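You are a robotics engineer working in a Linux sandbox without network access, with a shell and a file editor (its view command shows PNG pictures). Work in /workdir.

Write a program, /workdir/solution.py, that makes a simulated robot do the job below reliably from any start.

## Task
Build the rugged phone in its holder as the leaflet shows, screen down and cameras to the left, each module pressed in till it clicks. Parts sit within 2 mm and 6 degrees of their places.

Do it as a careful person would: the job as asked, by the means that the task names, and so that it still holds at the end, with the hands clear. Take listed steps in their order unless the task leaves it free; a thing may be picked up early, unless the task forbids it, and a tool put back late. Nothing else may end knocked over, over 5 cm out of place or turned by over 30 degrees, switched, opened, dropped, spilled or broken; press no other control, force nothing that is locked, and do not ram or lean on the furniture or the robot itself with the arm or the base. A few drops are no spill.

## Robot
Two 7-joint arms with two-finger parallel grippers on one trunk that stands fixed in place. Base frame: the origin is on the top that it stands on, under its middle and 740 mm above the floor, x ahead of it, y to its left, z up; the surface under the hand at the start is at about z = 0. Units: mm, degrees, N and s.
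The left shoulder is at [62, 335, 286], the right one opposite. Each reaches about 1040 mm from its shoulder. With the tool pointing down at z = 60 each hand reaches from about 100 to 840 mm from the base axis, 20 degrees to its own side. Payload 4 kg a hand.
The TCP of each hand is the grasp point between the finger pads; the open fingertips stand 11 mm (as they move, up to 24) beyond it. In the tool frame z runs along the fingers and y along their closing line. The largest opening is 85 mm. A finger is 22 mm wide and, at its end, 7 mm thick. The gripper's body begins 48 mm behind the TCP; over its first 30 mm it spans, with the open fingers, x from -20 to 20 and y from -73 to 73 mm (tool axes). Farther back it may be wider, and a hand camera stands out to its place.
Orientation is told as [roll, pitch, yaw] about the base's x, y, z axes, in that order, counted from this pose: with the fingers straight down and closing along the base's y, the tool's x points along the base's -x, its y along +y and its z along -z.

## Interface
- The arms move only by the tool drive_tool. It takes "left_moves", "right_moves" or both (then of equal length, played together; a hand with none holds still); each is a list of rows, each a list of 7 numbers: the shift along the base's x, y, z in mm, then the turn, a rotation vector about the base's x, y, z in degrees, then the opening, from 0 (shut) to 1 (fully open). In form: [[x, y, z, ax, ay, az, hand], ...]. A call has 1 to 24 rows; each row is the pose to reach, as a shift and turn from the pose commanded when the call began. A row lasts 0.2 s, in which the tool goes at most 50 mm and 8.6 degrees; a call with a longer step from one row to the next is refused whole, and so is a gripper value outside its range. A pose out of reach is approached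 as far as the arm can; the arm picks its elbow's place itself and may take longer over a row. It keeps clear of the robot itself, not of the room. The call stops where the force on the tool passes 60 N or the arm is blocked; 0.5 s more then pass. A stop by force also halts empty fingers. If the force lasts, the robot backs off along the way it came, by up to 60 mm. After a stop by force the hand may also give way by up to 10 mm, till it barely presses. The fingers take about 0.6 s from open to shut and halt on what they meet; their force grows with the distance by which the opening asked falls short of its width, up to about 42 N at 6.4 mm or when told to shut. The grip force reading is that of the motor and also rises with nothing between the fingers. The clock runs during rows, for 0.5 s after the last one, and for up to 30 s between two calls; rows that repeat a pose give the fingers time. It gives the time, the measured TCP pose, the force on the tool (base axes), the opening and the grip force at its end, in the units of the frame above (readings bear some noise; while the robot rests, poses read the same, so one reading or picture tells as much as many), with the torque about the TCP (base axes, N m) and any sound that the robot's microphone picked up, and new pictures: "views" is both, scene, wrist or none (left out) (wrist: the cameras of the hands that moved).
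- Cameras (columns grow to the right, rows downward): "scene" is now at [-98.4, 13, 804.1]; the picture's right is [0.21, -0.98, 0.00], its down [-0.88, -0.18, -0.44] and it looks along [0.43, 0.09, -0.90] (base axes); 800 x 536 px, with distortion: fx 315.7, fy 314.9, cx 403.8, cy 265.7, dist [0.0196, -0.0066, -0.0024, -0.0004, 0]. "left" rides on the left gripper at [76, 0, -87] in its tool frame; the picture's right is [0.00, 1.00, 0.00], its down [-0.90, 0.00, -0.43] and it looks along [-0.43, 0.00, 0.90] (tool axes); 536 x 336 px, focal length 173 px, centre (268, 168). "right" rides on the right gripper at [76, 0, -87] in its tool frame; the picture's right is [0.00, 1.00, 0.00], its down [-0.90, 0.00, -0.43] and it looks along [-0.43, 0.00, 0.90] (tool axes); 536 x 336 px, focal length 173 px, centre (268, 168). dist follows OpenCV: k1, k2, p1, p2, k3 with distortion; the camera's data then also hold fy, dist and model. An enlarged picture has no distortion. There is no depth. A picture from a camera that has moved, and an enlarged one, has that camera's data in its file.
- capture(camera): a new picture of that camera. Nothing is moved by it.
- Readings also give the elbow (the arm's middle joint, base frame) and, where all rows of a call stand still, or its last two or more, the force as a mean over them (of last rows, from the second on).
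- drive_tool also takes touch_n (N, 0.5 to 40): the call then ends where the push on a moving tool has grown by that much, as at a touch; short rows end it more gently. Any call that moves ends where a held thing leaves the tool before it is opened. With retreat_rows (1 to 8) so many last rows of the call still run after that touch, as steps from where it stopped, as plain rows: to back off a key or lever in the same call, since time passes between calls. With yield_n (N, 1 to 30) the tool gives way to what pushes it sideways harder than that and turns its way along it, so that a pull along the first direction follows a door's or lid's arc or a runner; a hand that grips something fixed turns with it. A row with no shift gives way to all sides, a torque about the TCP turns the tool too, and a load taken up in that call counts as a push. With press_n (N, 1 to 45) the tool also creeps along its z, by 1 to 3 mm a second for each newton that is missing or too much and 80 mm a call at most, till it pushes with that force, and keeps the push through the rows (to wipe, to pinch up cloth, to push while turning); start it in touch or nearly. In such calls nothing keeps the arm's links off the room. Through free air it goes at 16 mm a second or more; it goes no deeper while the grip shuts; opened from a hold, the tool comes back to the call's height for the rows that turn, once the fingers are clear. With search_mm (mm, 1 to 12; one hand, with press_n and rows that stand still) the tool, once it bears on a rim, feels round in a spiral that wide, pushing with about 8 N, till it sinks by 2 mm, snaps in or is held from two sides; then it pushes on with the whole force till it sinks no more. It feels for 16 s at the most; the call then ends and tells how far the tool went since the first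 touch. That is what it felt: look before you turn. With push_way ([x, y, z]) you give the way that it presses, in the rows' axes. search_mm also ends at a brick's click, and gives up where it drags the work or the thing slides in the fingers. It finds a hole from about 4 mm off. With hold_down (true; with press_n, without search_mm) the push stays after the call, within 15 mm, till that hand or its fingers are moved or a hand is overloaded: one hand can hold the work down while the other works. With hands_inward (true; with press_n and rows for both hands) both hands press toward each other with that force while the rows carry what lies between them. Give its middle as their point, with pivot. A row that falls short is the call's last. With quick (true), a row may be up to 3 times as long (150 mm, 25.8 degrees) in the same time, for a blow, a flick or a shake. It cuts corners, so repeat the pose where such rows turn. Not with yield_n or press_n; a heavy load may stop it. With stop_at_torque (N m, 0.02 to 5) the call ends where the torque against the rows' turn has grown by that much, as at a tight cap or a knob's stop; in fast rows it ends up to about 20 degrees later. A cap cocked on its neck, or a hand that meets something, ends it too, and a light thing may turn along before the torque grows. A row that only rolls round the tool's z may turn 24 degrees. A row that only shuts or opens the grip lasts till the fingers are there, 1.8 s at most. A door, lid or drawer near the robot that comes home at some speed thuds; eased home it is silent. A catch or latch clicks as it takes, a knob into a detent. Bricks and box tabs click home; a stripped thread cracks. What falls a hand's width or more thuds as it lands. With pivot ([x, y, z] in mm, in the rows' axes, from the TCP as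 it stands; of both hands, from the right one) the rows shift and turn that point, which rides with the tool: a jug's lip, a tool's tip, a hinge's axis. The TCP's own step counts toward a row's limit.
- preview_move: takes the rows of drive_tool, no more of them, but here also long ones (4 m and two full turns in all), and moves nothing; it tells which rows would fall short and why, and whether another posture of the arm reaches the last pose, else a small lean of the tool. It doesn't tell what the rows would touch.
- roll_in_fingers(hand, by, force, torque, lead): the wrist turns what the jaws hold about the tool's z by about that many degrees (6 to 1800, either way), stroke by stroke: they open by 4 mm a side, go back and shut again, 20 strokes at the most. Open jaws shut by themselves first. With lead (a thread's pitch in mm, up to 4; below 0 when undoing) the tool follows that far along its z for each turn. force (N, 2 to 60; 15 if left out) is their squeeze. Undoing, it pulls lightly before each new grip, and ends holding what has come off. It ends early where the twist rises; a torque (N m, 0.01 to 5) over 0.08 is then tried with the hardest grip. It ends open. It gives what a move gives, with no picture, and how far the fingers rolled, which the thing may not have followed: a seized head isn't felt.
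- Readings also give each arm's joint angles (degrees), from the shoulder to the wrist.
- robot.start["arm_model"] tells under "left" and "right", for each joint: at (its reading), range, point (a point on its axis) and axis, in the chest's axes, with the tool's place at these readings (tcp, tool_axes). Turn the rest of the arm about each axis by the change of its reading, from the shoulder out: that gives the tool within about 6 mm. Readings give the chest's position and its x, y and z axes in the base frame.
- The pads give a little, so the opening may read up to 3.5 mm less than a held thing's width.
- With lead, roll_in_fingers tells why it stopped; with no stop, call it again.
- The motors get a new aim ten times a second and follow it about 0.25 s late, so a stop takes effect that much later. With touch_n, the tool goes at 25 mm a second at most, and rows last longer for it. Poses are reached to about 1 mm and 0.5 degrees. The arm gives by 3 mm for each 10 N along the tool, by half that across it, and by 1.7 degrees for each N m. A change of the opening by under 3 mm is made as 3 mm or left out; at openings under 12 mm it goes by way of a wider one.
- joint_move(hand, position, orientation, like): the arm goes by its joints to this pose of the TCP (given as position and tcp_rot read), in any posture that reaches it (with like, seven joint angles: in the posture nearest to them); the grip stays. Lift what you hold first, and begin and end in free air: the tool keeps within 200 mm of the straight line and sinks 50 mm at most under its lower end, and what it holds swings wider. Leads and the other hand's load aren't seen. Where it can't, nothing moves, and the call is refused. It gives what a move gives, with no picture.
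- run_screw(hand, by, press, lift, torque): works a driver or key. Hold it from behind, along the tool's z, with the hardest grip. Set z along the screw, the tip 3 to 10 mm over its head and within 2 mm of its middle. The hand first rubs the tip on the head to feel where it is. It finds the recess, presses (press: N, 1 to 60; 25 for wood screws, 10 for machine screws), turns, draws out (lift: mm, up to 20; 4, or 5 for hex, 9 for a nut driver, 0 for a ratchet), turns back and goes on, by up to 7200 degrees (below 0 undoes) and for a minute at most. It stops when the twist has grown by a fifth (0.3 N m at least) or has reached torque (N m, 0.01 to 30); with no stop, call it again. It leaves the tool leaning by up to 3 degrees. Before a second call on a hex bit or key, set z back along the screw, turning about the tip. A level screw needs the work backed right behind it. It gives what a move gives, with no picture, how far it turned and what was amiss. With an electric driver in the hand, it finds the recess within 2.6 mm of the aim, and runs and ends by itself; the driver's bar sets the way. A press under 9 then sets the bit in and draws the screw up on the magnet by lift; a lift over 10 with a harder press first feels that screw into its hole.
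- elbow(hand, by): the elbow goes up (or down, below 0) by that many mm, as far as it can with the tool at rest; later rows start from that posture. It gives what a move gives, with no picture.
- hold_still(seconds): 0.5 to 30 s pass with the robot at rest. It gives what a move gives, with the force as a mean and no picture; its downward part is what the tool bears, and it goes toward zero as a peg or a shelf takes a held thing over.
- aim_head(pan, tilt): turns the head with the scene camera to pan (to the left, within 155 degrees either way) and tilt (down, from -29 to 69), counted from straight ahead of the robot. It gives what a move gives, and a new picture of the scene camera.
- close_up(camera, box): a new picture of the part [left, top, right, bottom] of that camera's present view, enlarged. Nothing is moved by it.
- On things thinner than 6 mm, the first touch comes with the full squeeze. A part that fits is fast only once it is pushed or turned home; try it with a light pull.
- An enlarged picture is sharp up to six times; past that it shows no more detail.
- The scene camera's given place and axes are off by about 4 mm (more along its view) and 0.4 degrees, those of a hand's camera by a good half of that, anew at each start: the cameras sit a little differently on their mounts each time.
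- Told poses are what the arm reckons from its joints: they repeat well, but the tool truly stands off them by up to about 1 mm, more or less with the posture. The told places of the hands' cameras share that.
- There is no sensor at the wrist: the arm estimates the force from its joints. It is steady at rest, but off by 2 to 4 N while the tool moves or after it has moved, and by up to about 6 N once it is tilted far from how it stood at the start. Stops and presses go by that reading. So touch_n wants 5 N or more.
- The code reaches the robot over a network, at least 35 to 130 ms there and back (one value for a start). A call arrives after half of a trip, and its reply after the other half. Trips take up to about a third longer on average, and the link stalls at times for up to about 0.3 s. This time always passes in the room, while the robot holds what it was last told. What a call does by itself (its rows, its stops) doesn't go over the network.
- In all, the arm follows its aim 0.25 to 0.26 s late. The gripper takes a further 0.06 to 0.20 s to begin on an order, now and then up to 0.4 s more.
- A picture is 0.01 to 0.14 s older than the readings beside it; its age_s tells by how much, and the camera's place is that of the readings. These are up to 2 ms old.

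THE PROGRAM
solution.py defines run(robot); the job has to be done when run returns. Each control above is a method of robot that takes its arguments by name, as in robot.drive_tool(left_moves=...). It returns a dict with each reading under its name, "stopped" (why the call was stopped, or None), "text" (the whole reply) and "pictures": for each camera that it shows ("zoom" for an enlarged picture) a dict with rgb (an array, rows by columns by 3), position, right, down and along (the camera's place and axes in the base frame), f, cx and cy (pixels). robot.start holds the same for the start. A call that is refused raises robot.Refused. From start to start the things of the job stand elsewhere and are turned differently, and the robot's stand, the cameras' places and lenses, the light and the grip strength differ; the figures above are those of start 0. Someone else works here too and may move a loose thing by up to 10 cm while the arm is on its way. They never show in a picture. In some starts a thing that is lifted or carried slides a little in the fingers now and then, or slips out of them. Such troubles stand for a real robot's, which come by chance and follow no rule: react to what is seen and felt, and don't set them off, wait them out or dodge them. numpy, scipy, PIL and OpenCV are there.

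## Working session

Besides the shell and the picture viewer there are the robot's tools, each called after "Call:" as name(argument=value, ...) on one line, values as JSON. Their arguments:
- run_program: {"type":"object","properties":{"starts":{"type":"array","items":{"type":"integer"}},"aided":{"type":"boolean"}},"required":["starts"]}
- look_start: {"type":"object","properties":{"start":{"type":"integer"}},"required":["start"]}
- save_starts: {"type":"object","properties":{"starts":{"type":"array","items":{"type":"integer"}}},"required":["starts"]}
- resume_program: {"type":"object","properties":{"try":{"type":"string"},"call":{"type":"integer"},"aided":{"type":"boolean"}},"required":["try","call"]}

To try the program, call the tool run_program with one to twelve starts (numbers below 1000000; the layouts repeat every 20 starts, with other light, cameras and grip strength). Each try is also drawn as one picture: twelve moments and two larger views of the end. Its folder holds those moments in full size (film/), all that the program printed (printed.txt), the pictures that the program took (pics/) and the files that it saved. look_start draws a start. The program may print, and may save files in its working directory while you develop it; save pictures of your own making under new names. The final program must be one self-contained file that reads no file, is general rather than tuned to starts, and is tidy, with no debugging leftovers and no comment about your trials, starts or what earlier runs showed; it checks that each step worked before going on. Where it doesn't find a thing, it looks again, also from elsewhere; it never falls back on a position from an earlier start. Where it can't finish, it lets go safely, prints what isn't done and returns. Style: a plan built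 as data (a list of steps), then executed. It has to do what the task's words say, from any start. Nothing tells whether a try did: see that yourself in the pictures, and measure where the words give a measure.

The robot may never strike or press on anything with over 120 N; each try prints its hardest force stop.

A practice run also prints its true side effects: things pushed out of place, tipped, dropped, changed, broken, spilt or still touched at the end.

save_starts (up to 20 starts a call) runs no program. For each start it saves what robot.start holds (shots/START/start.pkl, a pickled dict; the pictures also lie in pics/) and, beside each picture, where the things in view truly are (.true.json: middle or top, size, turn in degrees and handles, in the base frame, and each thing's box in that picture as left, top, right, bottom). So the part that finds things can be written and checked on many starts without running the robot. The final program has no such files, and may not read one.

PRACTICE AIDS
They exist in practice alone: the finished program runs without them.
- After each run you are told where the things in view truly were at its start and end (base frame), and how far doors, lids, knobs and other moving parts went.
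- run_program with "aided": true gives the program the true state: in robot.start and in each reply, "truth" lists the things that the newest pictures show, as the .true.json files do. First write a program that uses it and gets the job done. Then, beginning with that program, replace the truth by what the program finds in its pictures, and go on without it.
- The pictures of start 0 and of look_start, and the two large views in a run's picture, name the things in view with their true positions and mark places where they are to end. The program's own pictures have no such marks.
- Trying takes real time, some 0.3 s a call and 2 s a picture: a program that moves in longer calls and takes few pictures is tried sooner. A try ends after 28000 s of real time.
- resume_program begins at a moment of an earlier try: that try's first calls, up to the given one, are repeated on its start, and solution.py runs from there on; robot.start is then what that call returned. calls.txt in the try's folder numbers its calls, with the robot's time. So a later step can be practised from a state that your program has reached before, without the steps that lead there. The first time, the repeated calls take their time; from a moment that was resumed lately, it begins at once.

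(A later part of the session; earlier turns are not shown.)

```bash
cd /workdir; cat src/5_arm.py src/6_plan.py
```

```text
# ---------------------------------------------------------------- the arms

FULL_OPENING = 85.0
FINGERS_DOWN = np.diag([-1.0, 1.0, -1.0])
UPPER_ARM, FOREARM, WRIST_BEHIND_TCP = 420.8, 314.3, 309.5
WRIST_RANGE = (247.0, 722.0)
TWIST_SLACK = 25.0
TRAVEL_HEIGHT, PARKING_RADIUS = 125.0, 290.0
NEARLY_SHUT, SQUEEZE = 2.2, 3.5


def tool_pose(position, yaw, lean=(0, 0)):
    """The tool pointing down, turned by yaw and then leant about its own x and y."""
    return Pose(position, turn((0, 0, yaw)) @ FINGERS_DOWN @ turn((*lean, 0)))


def yaw_and_lean(pose):
    """The reverse of tool_pose."""
    down = np.array([0, 0, -1.0]) @ pose.R
    axis = np.cross(down, (0, 0, 1))
    lean = axis * np.degrees(np.arctan2(np.linalg.norm(axis), down[2])) / max(np.linalg.norm(axis), 1e-9)
    return Pose(R=pose.R @ turn(-lean) @ FINGERS_DOWN).yaw, lean[:2]


def up(pose, height):
    return pose.shifted((0, 0, height))


def at_height(pose, z):
    return Pose((*pose.p[:2], z), pose.R)


def beyond_reach(wrists):
    """How much too near or too far these places of a wrist are, counted from its shoulder."""
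    distances = np.linalg.norm(wrists, axis=-1)
    return np.abs(distances - np.clip(distances, *WRIST_RANGE))


def camera_pose(picture):
    axes = np.column_stack([picture["right"], picture["down"], picture["along"]])
    return Pose(picture["position"], Rotation.from_matrix(axes).as_matrix())


class Arm:
    """One arm with its gripper and its hand camera."""

    def __init__(self, robot, side):
        self.robot, self.side = robot, side
        self.reading = robot.start
        self.aim, self.opening_aim = self.pose, FULL_OPENING
        self.parked = None
        model = robot.start["arm_model"][side]
        self.shoulder = np.array([*model["point"][0][:2], model["point"][1][2]]) + robot.start["chest position"]
        self.swing_sign, self.roll_sign = np.sign(model["axis"][0][2]), np.sign(model["axis"][6][2])
        self.wide_picture = robot.start["pictures"][side]
        self.mount = self.pose.inverse() @ camera_pose(self.wide_picture)
        self.told_mounts = {}
        self.clicked = False

    @property
    def pose(self):
        angles = self.reading[self.side + "_tcp_rot"]
        return Pose(self.reading[self.side + "_position"],
                    Rotation.from_euler("xyz", angles, degrees=True).as_matrix() @ FINGERS_DOWN)

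    @property
    def opening(self):
        return self.reading[self.side + "_opening"]

    @property
    def push(self):
        return self.reading[self.side + "_wrist_force"][2]

    def holds(self, width):
        return self.opening - self.opening_aim > 1.2 and abs(self.opening - width) < 2

    # ---- reach

    def wrist(self, pose):
        return pose.apply((0, 0, -WRIST_BEHIND_TCP)) - self.shoulder

    def within_reach(self, pose):
        """The pose, leant about the fingertips by no more than it takes to be reached."""
        x, y, _ = self.wrist(pose)
        axis = np.array([-y, x, 0]) / np.hypot(x, y) * np.sign(np.mean(WRIST_RANGE) - np.hypot(x, y))
        tips, leans = pose.apply((0, 0, tip_reach(10))), np.outer(np.arange(0, 30, 0.5), axis)
        wrists = tips - self.shoulder + turn(leans) @ (self.wrist(pose) + self.shoulder - tips)
        return pose.turned_about(tips, leans[beyond_reach(wrists).argmin()])

    def polar(self, pose):
        """A pose as the wrist's radius and bearing from the shoulder, height, twist and lean.

        The last joint runs from end to end as the twist goes from 0 to 360.
        """
        x, y, _ = self.wrist(pose)
        bearing = np.degrees(np.arctan2(y, x))
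        yaw, lean = yaw_and_lean(pose)
        return np.r_[np.hypot(x, y), bearing, pose.p[2], (yaw - bearing) % 360, lean]

    def from_polar(self, radius, bearing, height, twist, *lean):
        R = tool_pose((0, 0, 0), twist + bearing, lean).R
        position = self.shoulder + turn((0, 0, bearing))[:, 0] * radius + WRIST_BEHIND_TCP * R[:, 2]
        return Pose((*position[:2], height), R)

    def upright_posture(self, pose):
        """The joint angles that reach a pose with the elbow straight above the line to the wrist."""
        radius, bearing, _, twist = self.polar(pose)[:4]
        wrist = self.wrist(pose)
        bend = np.arccos(np.clip((wrist @ wrist - UPPER_ARM ** 2 - FOREARM ** 2) / (2 * UPPER_ARM * FOREARM), -1, 1))
        lift = np.arctan2(radius, wrist[2]) - np.arctan2(FOREARM * np.sin(bend), UPPER_ARM + FOREARM * np.cos(bend))
        lift, bend = np.degrees([lift, bend])
        return [self.swing_sign * bearing, lift, 0, bend, 0, 180 - lift - bend, self.roll_sign * (twist - 180)]

    def path_to(self, target, stride, least=1):
        """Poses along an arc round the shoulder, which stays in reach where both of its ends are."""
        start, end = self.polar(self.aim), self.polar(target)
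        by_joint = 180 + self.roll_sign * self.reading[self.side + "_joint angles"][6]
        start[3] = by_joint + wrap(start[3] - by_joint)
        short_way = start[3] + wrap(end[3] - start[3])
        if -TWIST_SLACK < short_way < 360 + TWIST_SLACK or abs(short_way - start[3]) < 10:
            end[3] = short_way
        change = end - start
        length = max(np.linalg.norm(target.p - self.aim.p), np.radians(abs(change[1])) * max(start[0], end[0]))
        angle = abs(change[1] + change[3]) + np.linalg.norm(change[4:])
        count = max(int(max(length / stride, angle / 7.5)) + 1, least)
        return [self.from_polar(*(start + change * k / count)) for k in range(1, count + 1)]

    # ---- motion

    def drive(self, poses, opening=None, **options):
        """Plays poses as rows; the aim is what the robot was last told."""
        self.opening_aim = self.opening_aim if opening is None else float(np.clip(opening, 0, FULL_OPENING))
        rows = [[*map(float, pose.p - self.aim.p), *map(float, turn_vector(pose.R @ self.aim.R.T)),
                 self.opening_aim / FULL_OPENING] for pose in poses]
        try:
            self.reading = self.robot.drive_tool(**{self.side + "_moves": rows}, **options)
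        except self.robot.Refused as refusal:
            raise Trouble(f"the {self.side} arm refused a move: {refusal}") from refusal
        self.aim = poses[-1]
        heard = str(self.reading.get("heard") or "")
        if "snap" in heard or "pop" in heard:
            self.clicked = heard.rfind("snap") > heard.rfind("pop")
        if self.reading["stopped"] or "out of reach" in self.reading["text"]:
            self.aim = self.pose
            raise Trouble(f"the {self.side} arm did not finish a move: {self.reading['stopped'] or 'out of reach'}")

    def follow(self, poses, opening=None, **options):
        self.parked = None
        poses = [*poses, poses[-1]]
        for first in range(0, len(poses), 20):
            self.drive(poses[first:first + 20], opening, **options)

    def go(self, target, opening=None, stride=30.0, **options):
        self.follow(self.path_to(target, stride), opening, **options)

    def settle(self, target):
        """Eases onto a pose with small bobs that free the joints, and makes up for what it misses by."""
        aim = self.aim
        for _ in range(4):
            self.drive([up(aim, height) for height in (2, 0, 1.2, 0, 0.6, 0, 0)])
            miss = target.p - self.pose.p
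            if np.linalg.norm(miss[:2]) < 0.35 and abs(miss[2]) < 0.45:
                break
            aim = aim.shifted(np.clip(0.7 * miss, -0.6, 0.6))

    def rest_on_ground(self, depth):
        """Sinks by at most this much, and ends barely pressing on what it meets."""
        self.drive([up(self.aim, -depth)] * 4)
        self.drive([at_height(self.aim, self.pose.p[2] - 0.4)] * 2)

    def set_opening(self, opening):
        self.drive([self.aim] * 4, opening)

    def stand_at(self, pose, opening):
        """Goes to a pose and waits till the hand and the fingers are at rest."""
        self.go(self.within_reach(pose), opening)
        self.set_opening(opening)

    def travel(self, target):
        """Takes the empty hand to a pose high over the table, into the upright posture."""
        if self.aim.p[2] < TRAVEL_HEIGHT - 5:
            self.go(self.within_reach(at_height(self.aim, TRAVEL_HEIGHT)))
        angles = Rotation.from_matrix(target.R @ FINGERS_DOWN).as_euler("xyz", degrees=True)
        self.parked = None
        try:
            self.reading = self.robot.joint_move(hand=self.side, position=target.p.tolist(), orientation=angles.tolist(),
                                                 like=[float(angle) for angle in self.upright_posture(target)])
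        except self.robot.Refused:
            self.go(target)
            return
        self.aim = target
        if self.reading["stopped"]:
            self.aim = self.pose
            raise Trouble(f"the {self.side} arm did not finish a move: {self.reading['stopped']}")

    def park(self, radius=PARKING_RADIUS):
        """Up and out of the other arm's way, with the camera looking down on the table."""
        if self.parked != radius:
            self.travel(self.from_polar(radius, -5 * np.sign(self.shoulder[1]), 510, 180, 0, 0))
            self.parked = radius

    # ---- the hand camera

    def finger_blinds(self):
        """Boxes round the fingers and the palm, in the tool frame."""
        gap, tip = self.opening / 2, tip_reach(self.opening)
        boxes = [((0, 0, -75), (21, 75, 28))]
        for side in SIGNS:
            boxes += [((0, side * (gap + 3.5), tip - 20), (11.3, 3.8, 20.3)),
                      ((0, side * (gap + 12), tip - 42), (14, 10, 30)),
                      ((0, side * (0.85 * gap + 22), -35), (20, 0.15 * gap + 20, 22))]
        return [(Pose(middle), np.array(half)) for middle, half in boxes]

    def look(self, points):
        """An enlarged picture that holds these points."""
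        wide = View(self.wide_picture, self.pose @ self.mount)
        pixels = np.clip(wide.project(np.asarray(points, float)), 0, wide.size)
        low, high = pixels.min(0), pixels.max(0)
        size = wide.size * np.clip(np.max((high - low) / wide.size), 1 / 6, 1)
        corner = np.clip((low + high - size) / 2, 0, wide.size - size)
        picture = self.robot.close_up(camera=self.side, box=np.r_[corner, corner + size].tolist())["pictures"]["zoom"]
        self.told_mounts[self.reading["time_s"]] = self.pose.inverse() @ camera_pose(picture)
        tool = camera_pose(picture) @ mean_pose(self.told_mounts.values()).inverse()
        return View(picture, tool @ self.mount, tool, [(tool @ pose, half) for pose, half in self.finger_blinds()])

    def scan(self, centre, reach, tile):
        """Pictures that between them cover a rectangle of the table, none much larger than the tile."""
        counts = np.ceil(2 * np.asarray(reach) / tile).astype(int)
        half = reach / counts
        corners = np.array([(i, j) for i in SIGNS for j in SIGNS]) * (half + 10)
        return [self.look(np.c_[centre - reach + half * (2 * np.array(cell) + 1) + corners, np.full(4, 15.0)])
                for cell in np.ndindex(*counts)]

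    def calibrate(self):
        """Finds out how the camera sits on the hand, by looking at the fingers."""
        views, openings = [], []
        for opening in (13, 43, FULL_OPENING):
            self.set_opening(opening)
            view = self.look(self.pose.apply(pad_edges(self.opening)[0] * (1.6, 1.15, 1.15)))
            view.camera = self.mount
            views.append(view)
            openings.append(self.opening)
        mount, support = calibrate_mount(views, openings)
        if support < 0.6:
            raise Trouble(f"the {self.side} camera does not show its fingers")
        self.mount = mount


# ---------------------------------------------------------------- the plan

@dataclass(frozen=True)
class Hold:
    """A way to grip a part."""
    closing: str            # the axis of the part along which the fingers close
    width: float            # its width there
    top: float              # its height there
    at: tuple = (0, 0)      # where the middle of the fingers is
    bite: float = 3.9       # how far down its sides the fingertips go

    def tool(self, flip, pitch=0):
        """The tool in the frame of the part. Pitched, with the camera up, it grips with its pads' lower corners."""
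        slope = np.tan(np.radians(abs(pitch)))
        to_corner = min(PAD_HALF_WIDTH, 0.4 * self.bite / (slope + 1e-9))
        middle = tool_pose((*self.at, self.top - self.bite + 0.5 * to_corner * slope),
                           flip + (90 if self.closing == "u" else 0), (0, pitch))
        return middle @ Pose((np.sign(pitch) * (PAD_HALF_WIDTH - to_corner), 0, -tip_reach(self.width)))


@dataclass(frozen=True, eq=False)
class Lie:
    """A way in which a part can lie, and how it is gripped then. On its side, its top faces -u."""
    model: Model
    holds: tuple
    flips: tuple = (0, 180)
    pitch: float = 0.0      # the pitch of the hand that suits best
    own: Pose = None        # the frame of a tumbled part in that of the model

    @property
    def tumbled(self):
        return self.own is not None

    @property
    def may_face_away(self):
        """Whether its outline leaves open which way its top faces."""
        return self.flips == (0,) and self.model.symmetry == 180


def tumbled_lies(upright):
    """The ways in which a small part can come to rest on its back or its side."""
    sides = [turn((0, -90, 0)) @ turn((0, 0, yaw)) for yaw in range(0, upright.symmetry, 90)]
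    for R in [turn((180, 0, 0)), *sides]:
        model, own = upright.tumbled(R)
        length, width = 2 * model.half
        bulk = max(model.faces, key=lambda face: face.half.prod() * face.depth)
        across = Hold("v", width, model.top, (bulk.u * (length < 30), 0), model.top)
        along = Hold("u", length, model.top, (0, bulk.v), model.top)
        if R[2, 2] < -0.5 and min(length, width) < 30:
            yield Lie(model, (across,) * int(length < 30) + (along,) * int(width < 30), pitch=-30, own=own)
        elif R[2, 2] > -0.5 and model.top < 4.8 * min(length, width) and bulk.z - bulk.depth < 3:
            yield Lie(model, (across,), flips=(0,), pitch=-18, own=own)


@dataclass(frozen=True)
class Step:
    """One part to be fitted."""
    part: str
    title: str
    seat: tuple             # where its foot belongs, in the frame of the phone
    holds: tuple            # the ways to grip it, the usual one first
    press: tuple            # where the shut fingertips press its top, clear of its neighbours
    clicks: bool = True

    @property
    def model(self):
        return MODELS[self.part]

    @cached_property
    def lies(self):
        """The ways in which the part can lie, upright first."""
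        return Lie(self.model, self.holds), *tumbled_lies(self.model)

    @property
    def touch(self):
        """The shut fingertips on the point that is pressed."""
        return Hold(self.holds[0].closing, 0, self.press[2], self.press[:2], bite=0)


def either_way(length, width, top, at=(0, 0)):
    return Hold("u", length, top, at), Hold("v", width, top)


PLAN = [
    Step("frame", "screen frame", (0, 0, 0), (Hold("v", 64, 4, bite=7),), (10, 0, 4), clicks=False),
    Step("antenna", "antenna block", (-67.5, 17.5, 4), either_way(8, 11, 5), (0, 0, 5)),
    Step("earpiece", "earpiece", (-67.5, 0, 4), either_way(8, 14, 5), (0, -3, 5)),
    Step("motor", "coin motor", (-67.5, -18, 4), either_way(9, 9, 4.1), (0, -4.5, 4.2)),
    Step("board", "main board", (-35.5, 0, 4), (Hold("v", 52, 2.1, (9, 0)), Hold("u", 47.5, 3.4, (0, -14))), (4, 1, 6)),
    Step("speaker", "loudspeaker", (58.5, -13, 4), either_way(21, 22, 5.2), (0, 0, 6)),
    Step("charge", "charge board", (58.5, 13, 4), either_way(21, 22, 2.1), (-8, -1, 3.4)),
    Step("card", "card module", (-31.5, -17, 6), either_way(14, 12, 4.1, (0, -2)), (0, -3.5, 4)),
    Step("shield", "copper shield", (-31.5, 17, 6), either_way(14, 12, 4.1, (0, 3.5)), (0, 4.5, 4)),
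    Step("small", "small camera", (-51, 16, 6), either_way(9, 9, 5.1), (0, 0, 6.2)),
    Step("medium", "medium camera", (-51, 0, 6), either_way(11, 11, 5.6), (0, -3, 6.7)),
    Step("large", "large camera", (-51, -17, 6), either_way(13, 13, 6.1), (0, -3, 7.2)),
    Step("cell", "cell", (18, 0, 4), either_way(52, 48, 5.7)[::-1], (0, 0, 6.2)),
    Step("ribbon", "bridge ribbon", (18.25, 12, 6), (Hold("v", 9, 7.7), *[Hold("v", 10, 7, (34.75 * end, 0)) for end in SIGNS]),
         (0, 0, 7.7)),
    Step("link", "power link", (-10.5, -14, 6), (Hold("v", 10, 7, (-6, 0)),), (-5, 0, 7.1)),
    Step("coil", "charging coil", (24, -10, 10), either_way(26, 22, 2.5, (0, -2)), (0, 0, 3)),
    Step("cover", "back cover", (0, 0, 4), (Hold("v", 64, 12, bite=6),), (0, 0, 12)),
    Step("grip", "finger grip", (28, 0, 16), either_way(50, 18, 4.1)[::-1], (0, 0, 4)),
    Step("reader", "fingerprint reader", (-24, 0, 16), either_way(12, 12, 4.1)[::-1], (0, 0, 4)),
    Step("window", "camera window", (-51, 0, 16), either_way(18, 50, 4.1), (0, 0, 4.2)),
]
```

```bash
cd /workdir; sed -n 1,370p src/7_job.py
```

```text
# ---------------------------------------------------------------- the table

TABLE_CENTRE, TABLE_REACH = np.array([300.0, 90.0]), np.array([300.0, 600.0])
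WORK_WIDTH = 500.0      # to either side of the holder; beyond it the table ends and furniture may stand
WIDE_TILE, FINE_TILE = (600, 800), (150, 250)
SURVEY_ROUNDS = ((20, 0.5), (0, 0.75), (0, 0.55), (0, 0.3))     # least size, least score
HOVER, STEP_BACK, LAID_BACK = 18.0, 45.0, 62.0
PITCHES = (0, -4, 4, -8, 8, -13, 13, -18, 18, -24, 24, -30, 30)
CARRY_CLEARANCE, CARRY_MARGIN, CARRY_STRIDE, CARRY_CLIMB = 9.0, 8.0, 12.0, 8.0
SURE, CLEAR, LIKELY, DOUBTFUL = 0.74, 0.66, 0.6, 0.52     # how well a fit agrees with the pictures
HAND_UNDERSIDE = np.array([(x, y, z) for x, back in ((-21, range(-48, -80, -6)), (-45, range(-80, -200, -6)))
                           for y in range(-54, 55, 6) for z in back])


class Missing(Trouble):
    """A part is not where it was thought to be."""


def stepped_back(pose):
    """The tool drawn back so that its camera is nearly over what was under the fingers."""
    offset = pose.R @ (76, 0, -111) * (1, 1, 0)
    return pose.shifted(-offset * max(0.4, 1 - 31 / np.linalg.norm(offset)))


@dataclass(frozen=True)
class Grasp:
    """A hand on a loose part."""
    arm: Arm
    hold: Hold
    flip: float
    pitch: float
    tool: Pose = None       # in the frame of the part
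    opening: float = 0.0    # on the way down
    bite: float = 0.0       # how far down its sides the fingertips can get

    @property
    def way(self):
        return self.arm, self.hold, self.flip

    @property
    def usual(self):
        return self.hold.tool(self.flip, self.pitch)

    @property
    def pinch(self):
        """The middle of the grip at the fingertips, in the tool frame."""
        return self.usual.inverse().apply((*self.hold.at, self.hold.top - self.hold.bite))


class Table:
    """What is known of the things on the table, and how to get at them."""

    def __init__(self, arms):
        self.arms = arms
        self.columns = np.array([arm.shoulder[:2] for arm in arms] + [(0, 0)])
        self.mats, self.stands, self.places = [], {}, {}
        self.phone, self.built = Pose((*TABLE_CENTRE, 0)), []

    @property
    def things(self):
        """Everything that is known to stand on the table, as poses with faces."""
        return [*[(pose, [face]) for pose, face in self.mats],
                *[(pose, stand_faces(name)) for name, pose in self.stands.items()],
                (self.phone, self.built),
                *[(pose, FACES[name]) for name, pose in self.places.items()]]

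    def seat_of(self, step):
        return self.phone @ Pose(step.seat)

    def relief(self, centre, reach=130.0, step=0.25):
        return Relief(self.things, centre, reach, step)

    def like_phone(self, model, pose):
        """Of the poses in which a part looks the same, the one that is turned most like the phone."""
        return pose @ Pose.level(0, 0, 0, wrap(pose.yaw - self.phone.yaw, model.symmetry) + self.phone.yaw - pose.yaw)

    # ---- finding things

    def nearest_arms(self, point):
        return sorted(self.arms, key=lambda arm: np.linalg.norm(arm.shoulder[:2] - point[:2]))

    def is_taken(self, point):
        """Whether a loose thing is known to lie there."""
        return any(np.all(np.abs(pose.inverse().apply(point)[:2]) < MODELS[name].half)
                   for name, pose in self.places.items())

    def beyond_work(self, points):
        return np.abs(points[..., 1] - self.phone.p[1]) - WORK_WIDTH

    def is_clear_of_leaflets(self, point):
        u, v, _ = self.phone.inverse().apply(point)
        return v < 130 - 0.15 * abs(u)

    def hits(self, models, areas, foot, may_lean=False):
        """The places that look like these models, the likeliest first. An area is pictures, centre and reach."""
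        found = [(score, key, pose) for key, model in models.items() for views, centre, reach in areas
                 for score, pose in candidates(model, views, np.r_[centre, foot], reach, 6, self.things, may_lean)]
        return best_first(hit for hit in found if hit[0] > 0.3 and self.beyond_work(hit[2].p) < 0)

    def note(self, names, areas, foot):
        """Notes where these things lie: first the large and the plain ones, then the rest in the places left."""
        for least_size, least_score in SURVEY_ROUNDS:
            models = {name: MODELS[name] for name in names if name not in self.places and MODELS[name].size > least_size}
            for score, name, pose in self.hits(models, areas, foot):
                if score > least_score and name not in self.places and not self.is_taken(pose.p):
                    self.places[name] = pose

    def halves(self, tile, radius=PARKING_RADIUS):
        """Each half of the table, as its arm sees it from high up."""
        for arm in self.arms:
            arm.park(radius)
        reach = TABLE_REACH * (1, 0.62)
        centres = [TABLE_CENTRE + (0, np.sign(arm.shoulder[1])) * (TABLE_REACH - reach) for arm in self.arms]
        return [(arm.scan(centre, reach, tile), centre, reach) for arm, centre in zip(self.arms, centres)]

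    def find_holder(self):
        for tile, radius in ((WIDE_TILE, PARKING_RADIUS), (FINE_TILE, PARKING_RADIUS + 90)):
            for _, _, holder in self.hits({"holder": MODELS["holder"]}, self.halves(tile, radius), 0):
                self.phone = Pose.level(*holder.p[:2], BED_HEIGHT, wrap(holder.yaw + 90, 180) - 90)
                self.built = moved(FACES["holder"], (0, 0, -BED_HEIGHT))
                return
        raise Trouble("the holder is not to be seen")

    def survey(self, steps, radius=PARKING_RADIUS):
        """Finds the mats, and the parts for these steps, afresh."""
        names, halves = [step.part for step in steps], self.halves(WIDE_TILE, radius)
        stands, self.mats, self.stands, self.places = self.stands, [], {}, {}
        self.note([name for name in names if name == "frame"], halves, STAND_HEIGHT)
        self.note([name for name in names if name == "cover"], halves, 0)
        self.mats = blue_mats([view for views, *_ in halves for view in views], TABLE_CENTRE, TABLE_REACH)
        boxes = [(pose.p[:2], np.abs(pose.R[:2, :2]) @ face.half) for pose, face in self.mats]
        areas = [(self.nearest_arms(centre)[0].scan(centre, reach, FINE_TILE), centre, reach) for centre, reach in boxes]
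        self.note([name for name in names if name not in ("frame", "cover")], areas, STAND_HEIGHT)
        self.stands = {**self.places, **stands}

    def bring(self, arm, pose, opening):
        """Takes an empty hand to a pose, with the other arm out of the way."""
        for other in self.arms:
            if other is not arm:
                other.park()
        if np.linalg.norm(arm.aim.p - pose.p) > 1.5 * STEP_BACK or (arm.aim.R.T @ pose.R)[0, 0] < 0.9:
            arm.travel(arm.within_reach(at_height(pose, max(pose.p[2], TRAVEL_HEIGHT))))
        arm.stand_at(pose, opening)

    def look_down_on(self, point, height, reach, choice):
        """Pictures of what is round a point, from the easiest of many vantages or from a later choice."""
        vantages = [(arm, stepped_back(tool_pose((*point[:2], height), yaw)))
                    for arm in self.arms for yaw in range(0, 360, 30)]
        arm, vantage = sorted(vantages, key=lambda option: self.awkwardness(*option))[choice]
        self.bring(arm, vantage, FULL_OPENING)
        return [(arm.scan(point[:2], np.full(2, reach), reach), point[:2], np.full(2, reach))]

    def likeliest(self, step, areas, foot, least_score):
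        """The likeliest places of a part in these areas, each with the way it seems to lie."""
        hits, found = self.hits({lie: lie.model for lie in step.lies}, areas, foot, may_lean=True), []
        for score, lie, pose in sorted(hits, key=lambda hit: 0.1 * hit[1].tumbled - hit[0]):
            if score > least_score and all(np.linalg.norm(pose.p - other.p) > 9 for _, other in found):
                found.append((lie, pose))
        return [(lie, pose) for lie, pose in found if self.is_clear_of_leaflets(pose.p) or foot > 1][:4]

    def sightings(self, step, near):
        """Where a part may be: close to where it last was, further round, anywhere, and so again from elsewhere."""
        if near is not None and np.linalg.norm((near - self.seat_of(step).p)[:2]) < 30:
            yield step.lies[0], up(self.seat_of(step), PROUD)
        for choice, radius, least_score in ((0, PARKING_RADIUS, 0.45), (4, PARKING_RADIUS + 90, 0.33)):
            for height, reach in ((170, 65.0), (300, 120.0)) if near is not None else ():
                with suppress(Trouble):
                    ground = np.median(self.relief(near, 40.0, 2.0).map)
                    yield from self.likeliest(step, self.look_down_on(near, height, reach, choice), ground, least_score)
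            self.survey(PLAN[PLAN.index(step):], radius)
            if step.part in self.places:
                yield step.lies[0], self.places.pop(step.part)
            yield from self.likeliest(step, self.halves(FINE_TILE, radius), 0, least_score)

    # ---- choosing a hand

    def awkwardness(self, arm, pose):
        """How much a pose leans, strains the wrist, or nears the robot's columns, the table and the leaflet."""
        reached = arm.within_reach(pose)
        lean = np.linalg.norm(turn_vector(reached.R.T @ pose.R))
        radius, _, _, twist = arm.polar(reached)[:4]
        hand = reached.apply([(95, 0, -87), *[(30 * i, 65 * j, -60) for i in SIGNS for j in SIGNS]])
        body = reached.apply([(0, 0, -100), (0, 0, -WRIST_BEHIND_TCP)])
        links = np.linspace(arm.shoulder, arm.shoulder + arm.wrist(reached), 12)
        to_mast = np.linalg.norm(links[:, :2], axis=1).min()
        behind = self.phone.inverse().apply(hand)[:, 1].max()
        return (5 * lean + abs(radius - 430) / 50 + abs(twist - 180) / 60 + max(0, abs(twist - 180) - 135)
                + 3 * max(0, 84 - self.to_columns(hand).min()) + 3 * max(0, 122 - self.to_columns(body).min())
                + 3 * max(0, 150 - self.to_other_arm(arm, body).min()) + 3 * max(0, 100 - to_mast)
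                + 2 * max(0, 42 - hand[:, 2].min()) + max(0, behind - 130) + 3 * max(0, self.beyond_work(body).max()))

    def to_columns(self, points):
        return np.linalg.norm(points[..., None, :2] - self.columns, axis=-1).min(-1)

    def to_other_arm(self, arm, points):
        other, = (other for other in self.arms if other is not arm)
        return np.linalg.norm(points[..., :2] - other.shoulder[:2], axis=-1)

    def vantage(self, arm, tool, spot):
        """Where to look from on the way to a pose: from another angle, best with the camera over the spot."""
        back = stepped_back(tool)
        others = [mean_pose([back, back, tool]), *[tool.shifted(side * STEP_BACK * tool.R[:, 1]) for side in SIGNS]]

        def cost(pose):
            first, second = (arm.within_reach(end) @ arm.mount for end in (pose, tool))
            apart = angle_between(first.p - tool.p, second.p - tool.p)
            off_centre = angle_between(first.R[:, 2], spot - first.p)
            return (self.awkwardness(arm, pose) + 25 * (pose is not back) + 25 * max(0, 13 - apart)
                    + 10 * max(0, off_centre - 33))

        return min([back, *others], key=cost)

    def best_grasp(self, step, lie, part, failed, favourite=None):
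        """The grasp that gets the fingertips well down the part's sides, in an easy posture at both ends."""
        goal = at_height(part, 2 * BED_HEIGHT) if lie.tumbled else self.seat_of(step)
        round_part, round_goal = self.relief(part.p), self.relief(goal.p)

        def strain(grasp):
            ends = [pose @ grasp.usual for pose in (part, goal)]
            return (sum(self.awkwardness(grasp.arm, end)
                        + min(10, 0.5 * self.awkwardness(grasp.arm, stepped_back(up(end, HOVER)))) for end in ends)
                    + 1.2 * abs(grasp.pitch - lie.pitch) + 20 * (grasp.hold is not lie.holds[0])
                    - 10 * (grasp.way == favourite)
                    + sum(10 * (grasp.hold is other.hold) + 20 * (grasp.way == other.way) for other in failed))

        grasps = [Grasp(*choice) for choice in product(self.arms, lie.holds, lie.flips, PITCHES)]
        best, least = None, np.inf
        for base, grasp in sorted(zip(map(strain, grasps), grasps), key=lambda option: option[0]):
            hold, usual = grasp.hold, grasp.arm.within_reach(part @ grasp.usual)
            along = np.cross(usual.R[:, 1], -part.R[:, 2])
            for gap in (10, 6, 3.5) if base < least else ():
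                soles = finger_soles(hold.width, hold.width + gap)
                for offset in (0, -3, 3, -6, 6, -9, 9, -12, 12) if abs(grasp.pitch) < 10 else (0, -2, 2):
                    tool = usual.shifted(offset * along)
                    rise = max(0, -round_part.clearance(tool.apply(soles)))
                    tool = part.inverse() @ up(tool, rise)
                    fall = max(1.1, -round_goal.clearance((goal @ tool).apply(soles)))
                    lack = max(0, 3.5 - (hold.bite - rise))
                    cost = base + 25 * lack + 3 * rise + 2 * fall + 0.08 * offset ** 2 + 50 / gap
                    if cost < least:
                        best, least = replace(grasp, tool=tool, opening=hold.width + gap, bite=hold.bite - rise), cost
        return best

    def way_out(self, model, part):
        """The bearing along which a part that is hemmed in comes into the open soonest."""
        relief = self.relief(part.p, model.radius + 80, 1.0)
        room = part.apply(grid(np.linspace(-1, 1, 21), 2) * np.r_[model.half + 12, 0])

        def crowding(bearing):
            shifts = np.arange(0, 25, 5)[:, None] * turn((0, 0, bearing))[:, 0]
            return sum(np.maximum(relief.under(room + shift) - part.p[2], 0).mean() for shift in shifts)

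        return min(range(0, 360, 15), key=crowding)

    # ---- carrying

    def way_over_flat_ground(self, arm, model, start, end):
        """A way for a held part that keeps clear of edges and other things, so that a slip does little harm."""
        relief = self.relief((start + end) / 2, np.abs(end - start).max() / 2 + 100, 4.0)
        wrists = relief.points - start + arm.wrist(arm.aim)
        behind = self.phone.inverse().apply(relief.points)[..., 1]
        costs = (1 + 0.4 * np.minimum(relief.within(min(model.radius, 30) + 6, cv2.MORPH_GRADIENT), 10)
                 + 0.08 * (relief.within(28, cv2.MORPH_DILATE) - relief.map) + 0.3 * beyond_reach(wrists)
                 + 0.01 * np.maximum(0, 190 - self.to_columns(relief.points)) ** 2 + 0.2 * np.maximum(0, behind - 45)
                 + np.maximum(0, 165 - self.to_other_arm(arm, wrists + arm.shoulder)))
        return relief.cheapest_way(costs, start, end)

    def low_path(self, arm, model, held, place):
        """The tool's poses that lift a held part and take it over a place, never higher than it has to be."""
        start = arm.aim @ held
        way = self.way_over_flat_ground(arm, model, start.p, place.p)
        count = int(np.linalg.norm(np.diff(way, axis=0), axis=1).sum() / CARRY_STRIDE) + 1
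        turns = arm.path_to(place @ held.inverse(), np.inf, count)
        poses = [arm.aim] + [arm.within_reach(Pose((*point, place.p[2] + CARRY_CLEARANCE), pose.R @ held.R) @ held.inverse())
                             for pose, point in zip(turns, spaced_evenly(way, len(turns)))]
        relief = self.relief((start.p + place.p) / 2, np.abs(place.p - start.p).max() / 2 + 200, 1.0)
        relief.map = relief.within(CARRY_MARGIN, cv2.MORPH_DILATE)
        load = np.vstack([held.apply(model.footprint()), finger_soles(arm.opening, arm.opening)])
        heights = np.array([pose.p[2] + CARRY_CLEARANCE - relief.clearance(pose.apply(load)) for pose in poses])
        heights[0] = max(heights[0], arm.aim.p[2] + CARRY_CLEARANCE)
        rows = np.arange(len(poses))
        heights = np.max(heights - CARRY_CLIMB * np.abs(rows - rows[:, None]), axis=1)
        poses = [at_height(pose, height) for pose, height in zip(poses, heights)]
        return arm.path_to(poses[0], CARRY_CLIMB) + poses

    def free_spots(self, arm, model, near):
        """Flat places with room for a part and the fingers, the best first, and what each costs."""
        relief = self.relief(near, 260.0, 4.0)
        points = relief.points
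        wrists = points + (0, 0, WRIST_BEHIND_TCP + 25) - arm.shoulder
        too_far = (np.abs(np.linalg.norm(wrists, axis=2) - 470) - 150, 190 - self.to_columns(points),
                   self.phone.inverse().apply(points)[..., 1] - 20, self.beyond_work(points) + 40)
        costs = (np.linalg.norm(points - near, axis=2) + 200 * relief.within(model.radius + 30, cv2.MORPH_GRADIENT)
                 + 5 * np.maximum(0, too_far).sum(0))[::4, ::4].ravel()
        return [(points[::4, ::4].reshape(-1, 3)[index], costs[index]) for index in costs.argsort()]

    def laid_back_pose(self, arm, model, near):
        """The hand laid far back, with its fingertips on free ground and nothing in the way behind them."""
        relief, options = self.relief(near, 460.0, 2.0), []
        for (spot, cost), swing in product(self.free_spots(arm, model, near)[:150], range(-60, 61, 30)):
            yaw = np.degrees(np.arctan2(*(spot - arm.shoulder)[1::-1])) + 180 + swing
            pose = tool_pose(spot, yaw, (0, LAID_BACK)) @ Pose((PAD_HALF_WIDTH, 0, -tip_reach(arm.opening)))
            options.append((0.05 * cost + self.awkwardness(arm, pose)
                            + 10 * max(0, 4 - relief.clearance(pose.apply(HAND_UNDERSIDE))), pose))
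        return min(options, key=lambda option: option[0])[1]

    # ---- close looks

    def sunk(self, model, pose):
        """How far the foot of a part would lie inside what is known to be there."""
        return -self.relief(pose.p).clearance(pose.apply(model.footprint(0.3)))

    def best_lie(self, step, expected, pose, views):
        """Which way up a part lies, with the merit and the pose: upright if its top shows clearly, else as fits best."""
        def weigh(lie, start):
            merit, found = fit_anyhow(lie.model, start, views)
            return merit - 0.03 * lie.tumbled * max(0, self.sunk(lie.model, found) - 2), found

        fits = {expected: weigh(expected, pose)}
        if expected.tumbled or fits[expected][0] < CLEAR:
            found = {lie: candidates(lie.model, views[:1], pose.p, 7, 1)[0] for lie in step.lies if lie is not expected}
            for lie in sorted(found, key=lambda lie: lie.tumbled - found[lie][0])[:3]:
                fits[lie] = weigh(lie, found[lie][1])
        lie = max(fits, key=lambda lie: fits[lie][0] + (not lie.tumbled and fits[lie][0] >= CLEAR))
        return lie, *fits[lie]

    def glimpse(self, model, view, guess):
        """The score and the rough pose of what looks most like a part near a guess, and the picture."""
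        turns = np.linspace(-10, 10, 5) * min(1, 30 / model.radius)
        found = search(model, [view], guess, 14, turns, model.grain)
        if found[0][0] < 0.7:
            found += search_aslant(model, [view], guess, 14, turns, self.things)
        return *best_first(found)[0], view

    def inspect(self, step, lie, grasp, guess):
        """How and where a loose part lies, from two close looks, and the second of them. The hand ends over it."""
        arm, model, tool = grasp.arm, lie.model, grasp.usual
        guess = Pose.level(*guess.p, guess.yaw)
        around = self.relief(guess.p).under(guess.apply(grid(np.arange(-70, 71, 3), 2))).max()
        height = max(guess.p[2] + max(0, grasp.hold.bite - 7), around - 10) + HOVER
        self.bring(arm, self.vantage(arm, at_height(guess, height + 8) @ tool, guess.p), 0)
        score, pose, first = early = self.glimpse(model, arm.look(step.model.corners(guess, 14)), guess)
        self.log("first", step, arm, [first], pose, score, model=model)
        guess = Pose.level(*pose.p, pose.yaw) if score > 0.5 else guess
        arm.stand_at(at_height(guess, height) @ tool, grasp.hold.width + 10)
        views = [first, arm.look(step.model.corners(guess, 14))]
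        if score < 0.7:
            score, pose, first = best_first([early, self.glimpse(model, views[1], guess)])[0]
        if score < 0.35:
            raise Missing("it is not where it was seen")
        lie, merit, pose = self.best_lie(step, lie, pose, views if first is views[0] else views[::-1])
        self.log("second", step, arm, views, pose, merit, step.lies.index(lie) if lie.tumbled else 0, model=lie.model)
        if merit < LIKELY:
            raise Missing("what lies there is something else")
        if not lie.tumbled and merit < SURE and self.sunk(lie.model, pose) > 2.8:
            raise Missing("what lies there is part of something else")
        pose = self.grounded(step, lie, pose, views[1])
        return lie, pose if lie.tumbled else best_yaw(lie.model, pose, views[1]), views[1]

    def is_on_stand(self, step, pose, leeway=4.0):
        """Whether a part lies level where the survey saw it, and within some leeway of the height assumed there."""
        if step.part not in self.stands:
            return False
        x, y, z = pose.p - self.stands[step.part].p
        return np.hypot(x, y) < 6 and abs(z) < leeway and pose.tilt < 5

    def grounded(self, step, lie, pose, view):
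        """A measured pose, made exact where the part lies flat on something known."""
        model = lie.model
        if not lie.tumbled and self.is_on_stand(step, pose):
```

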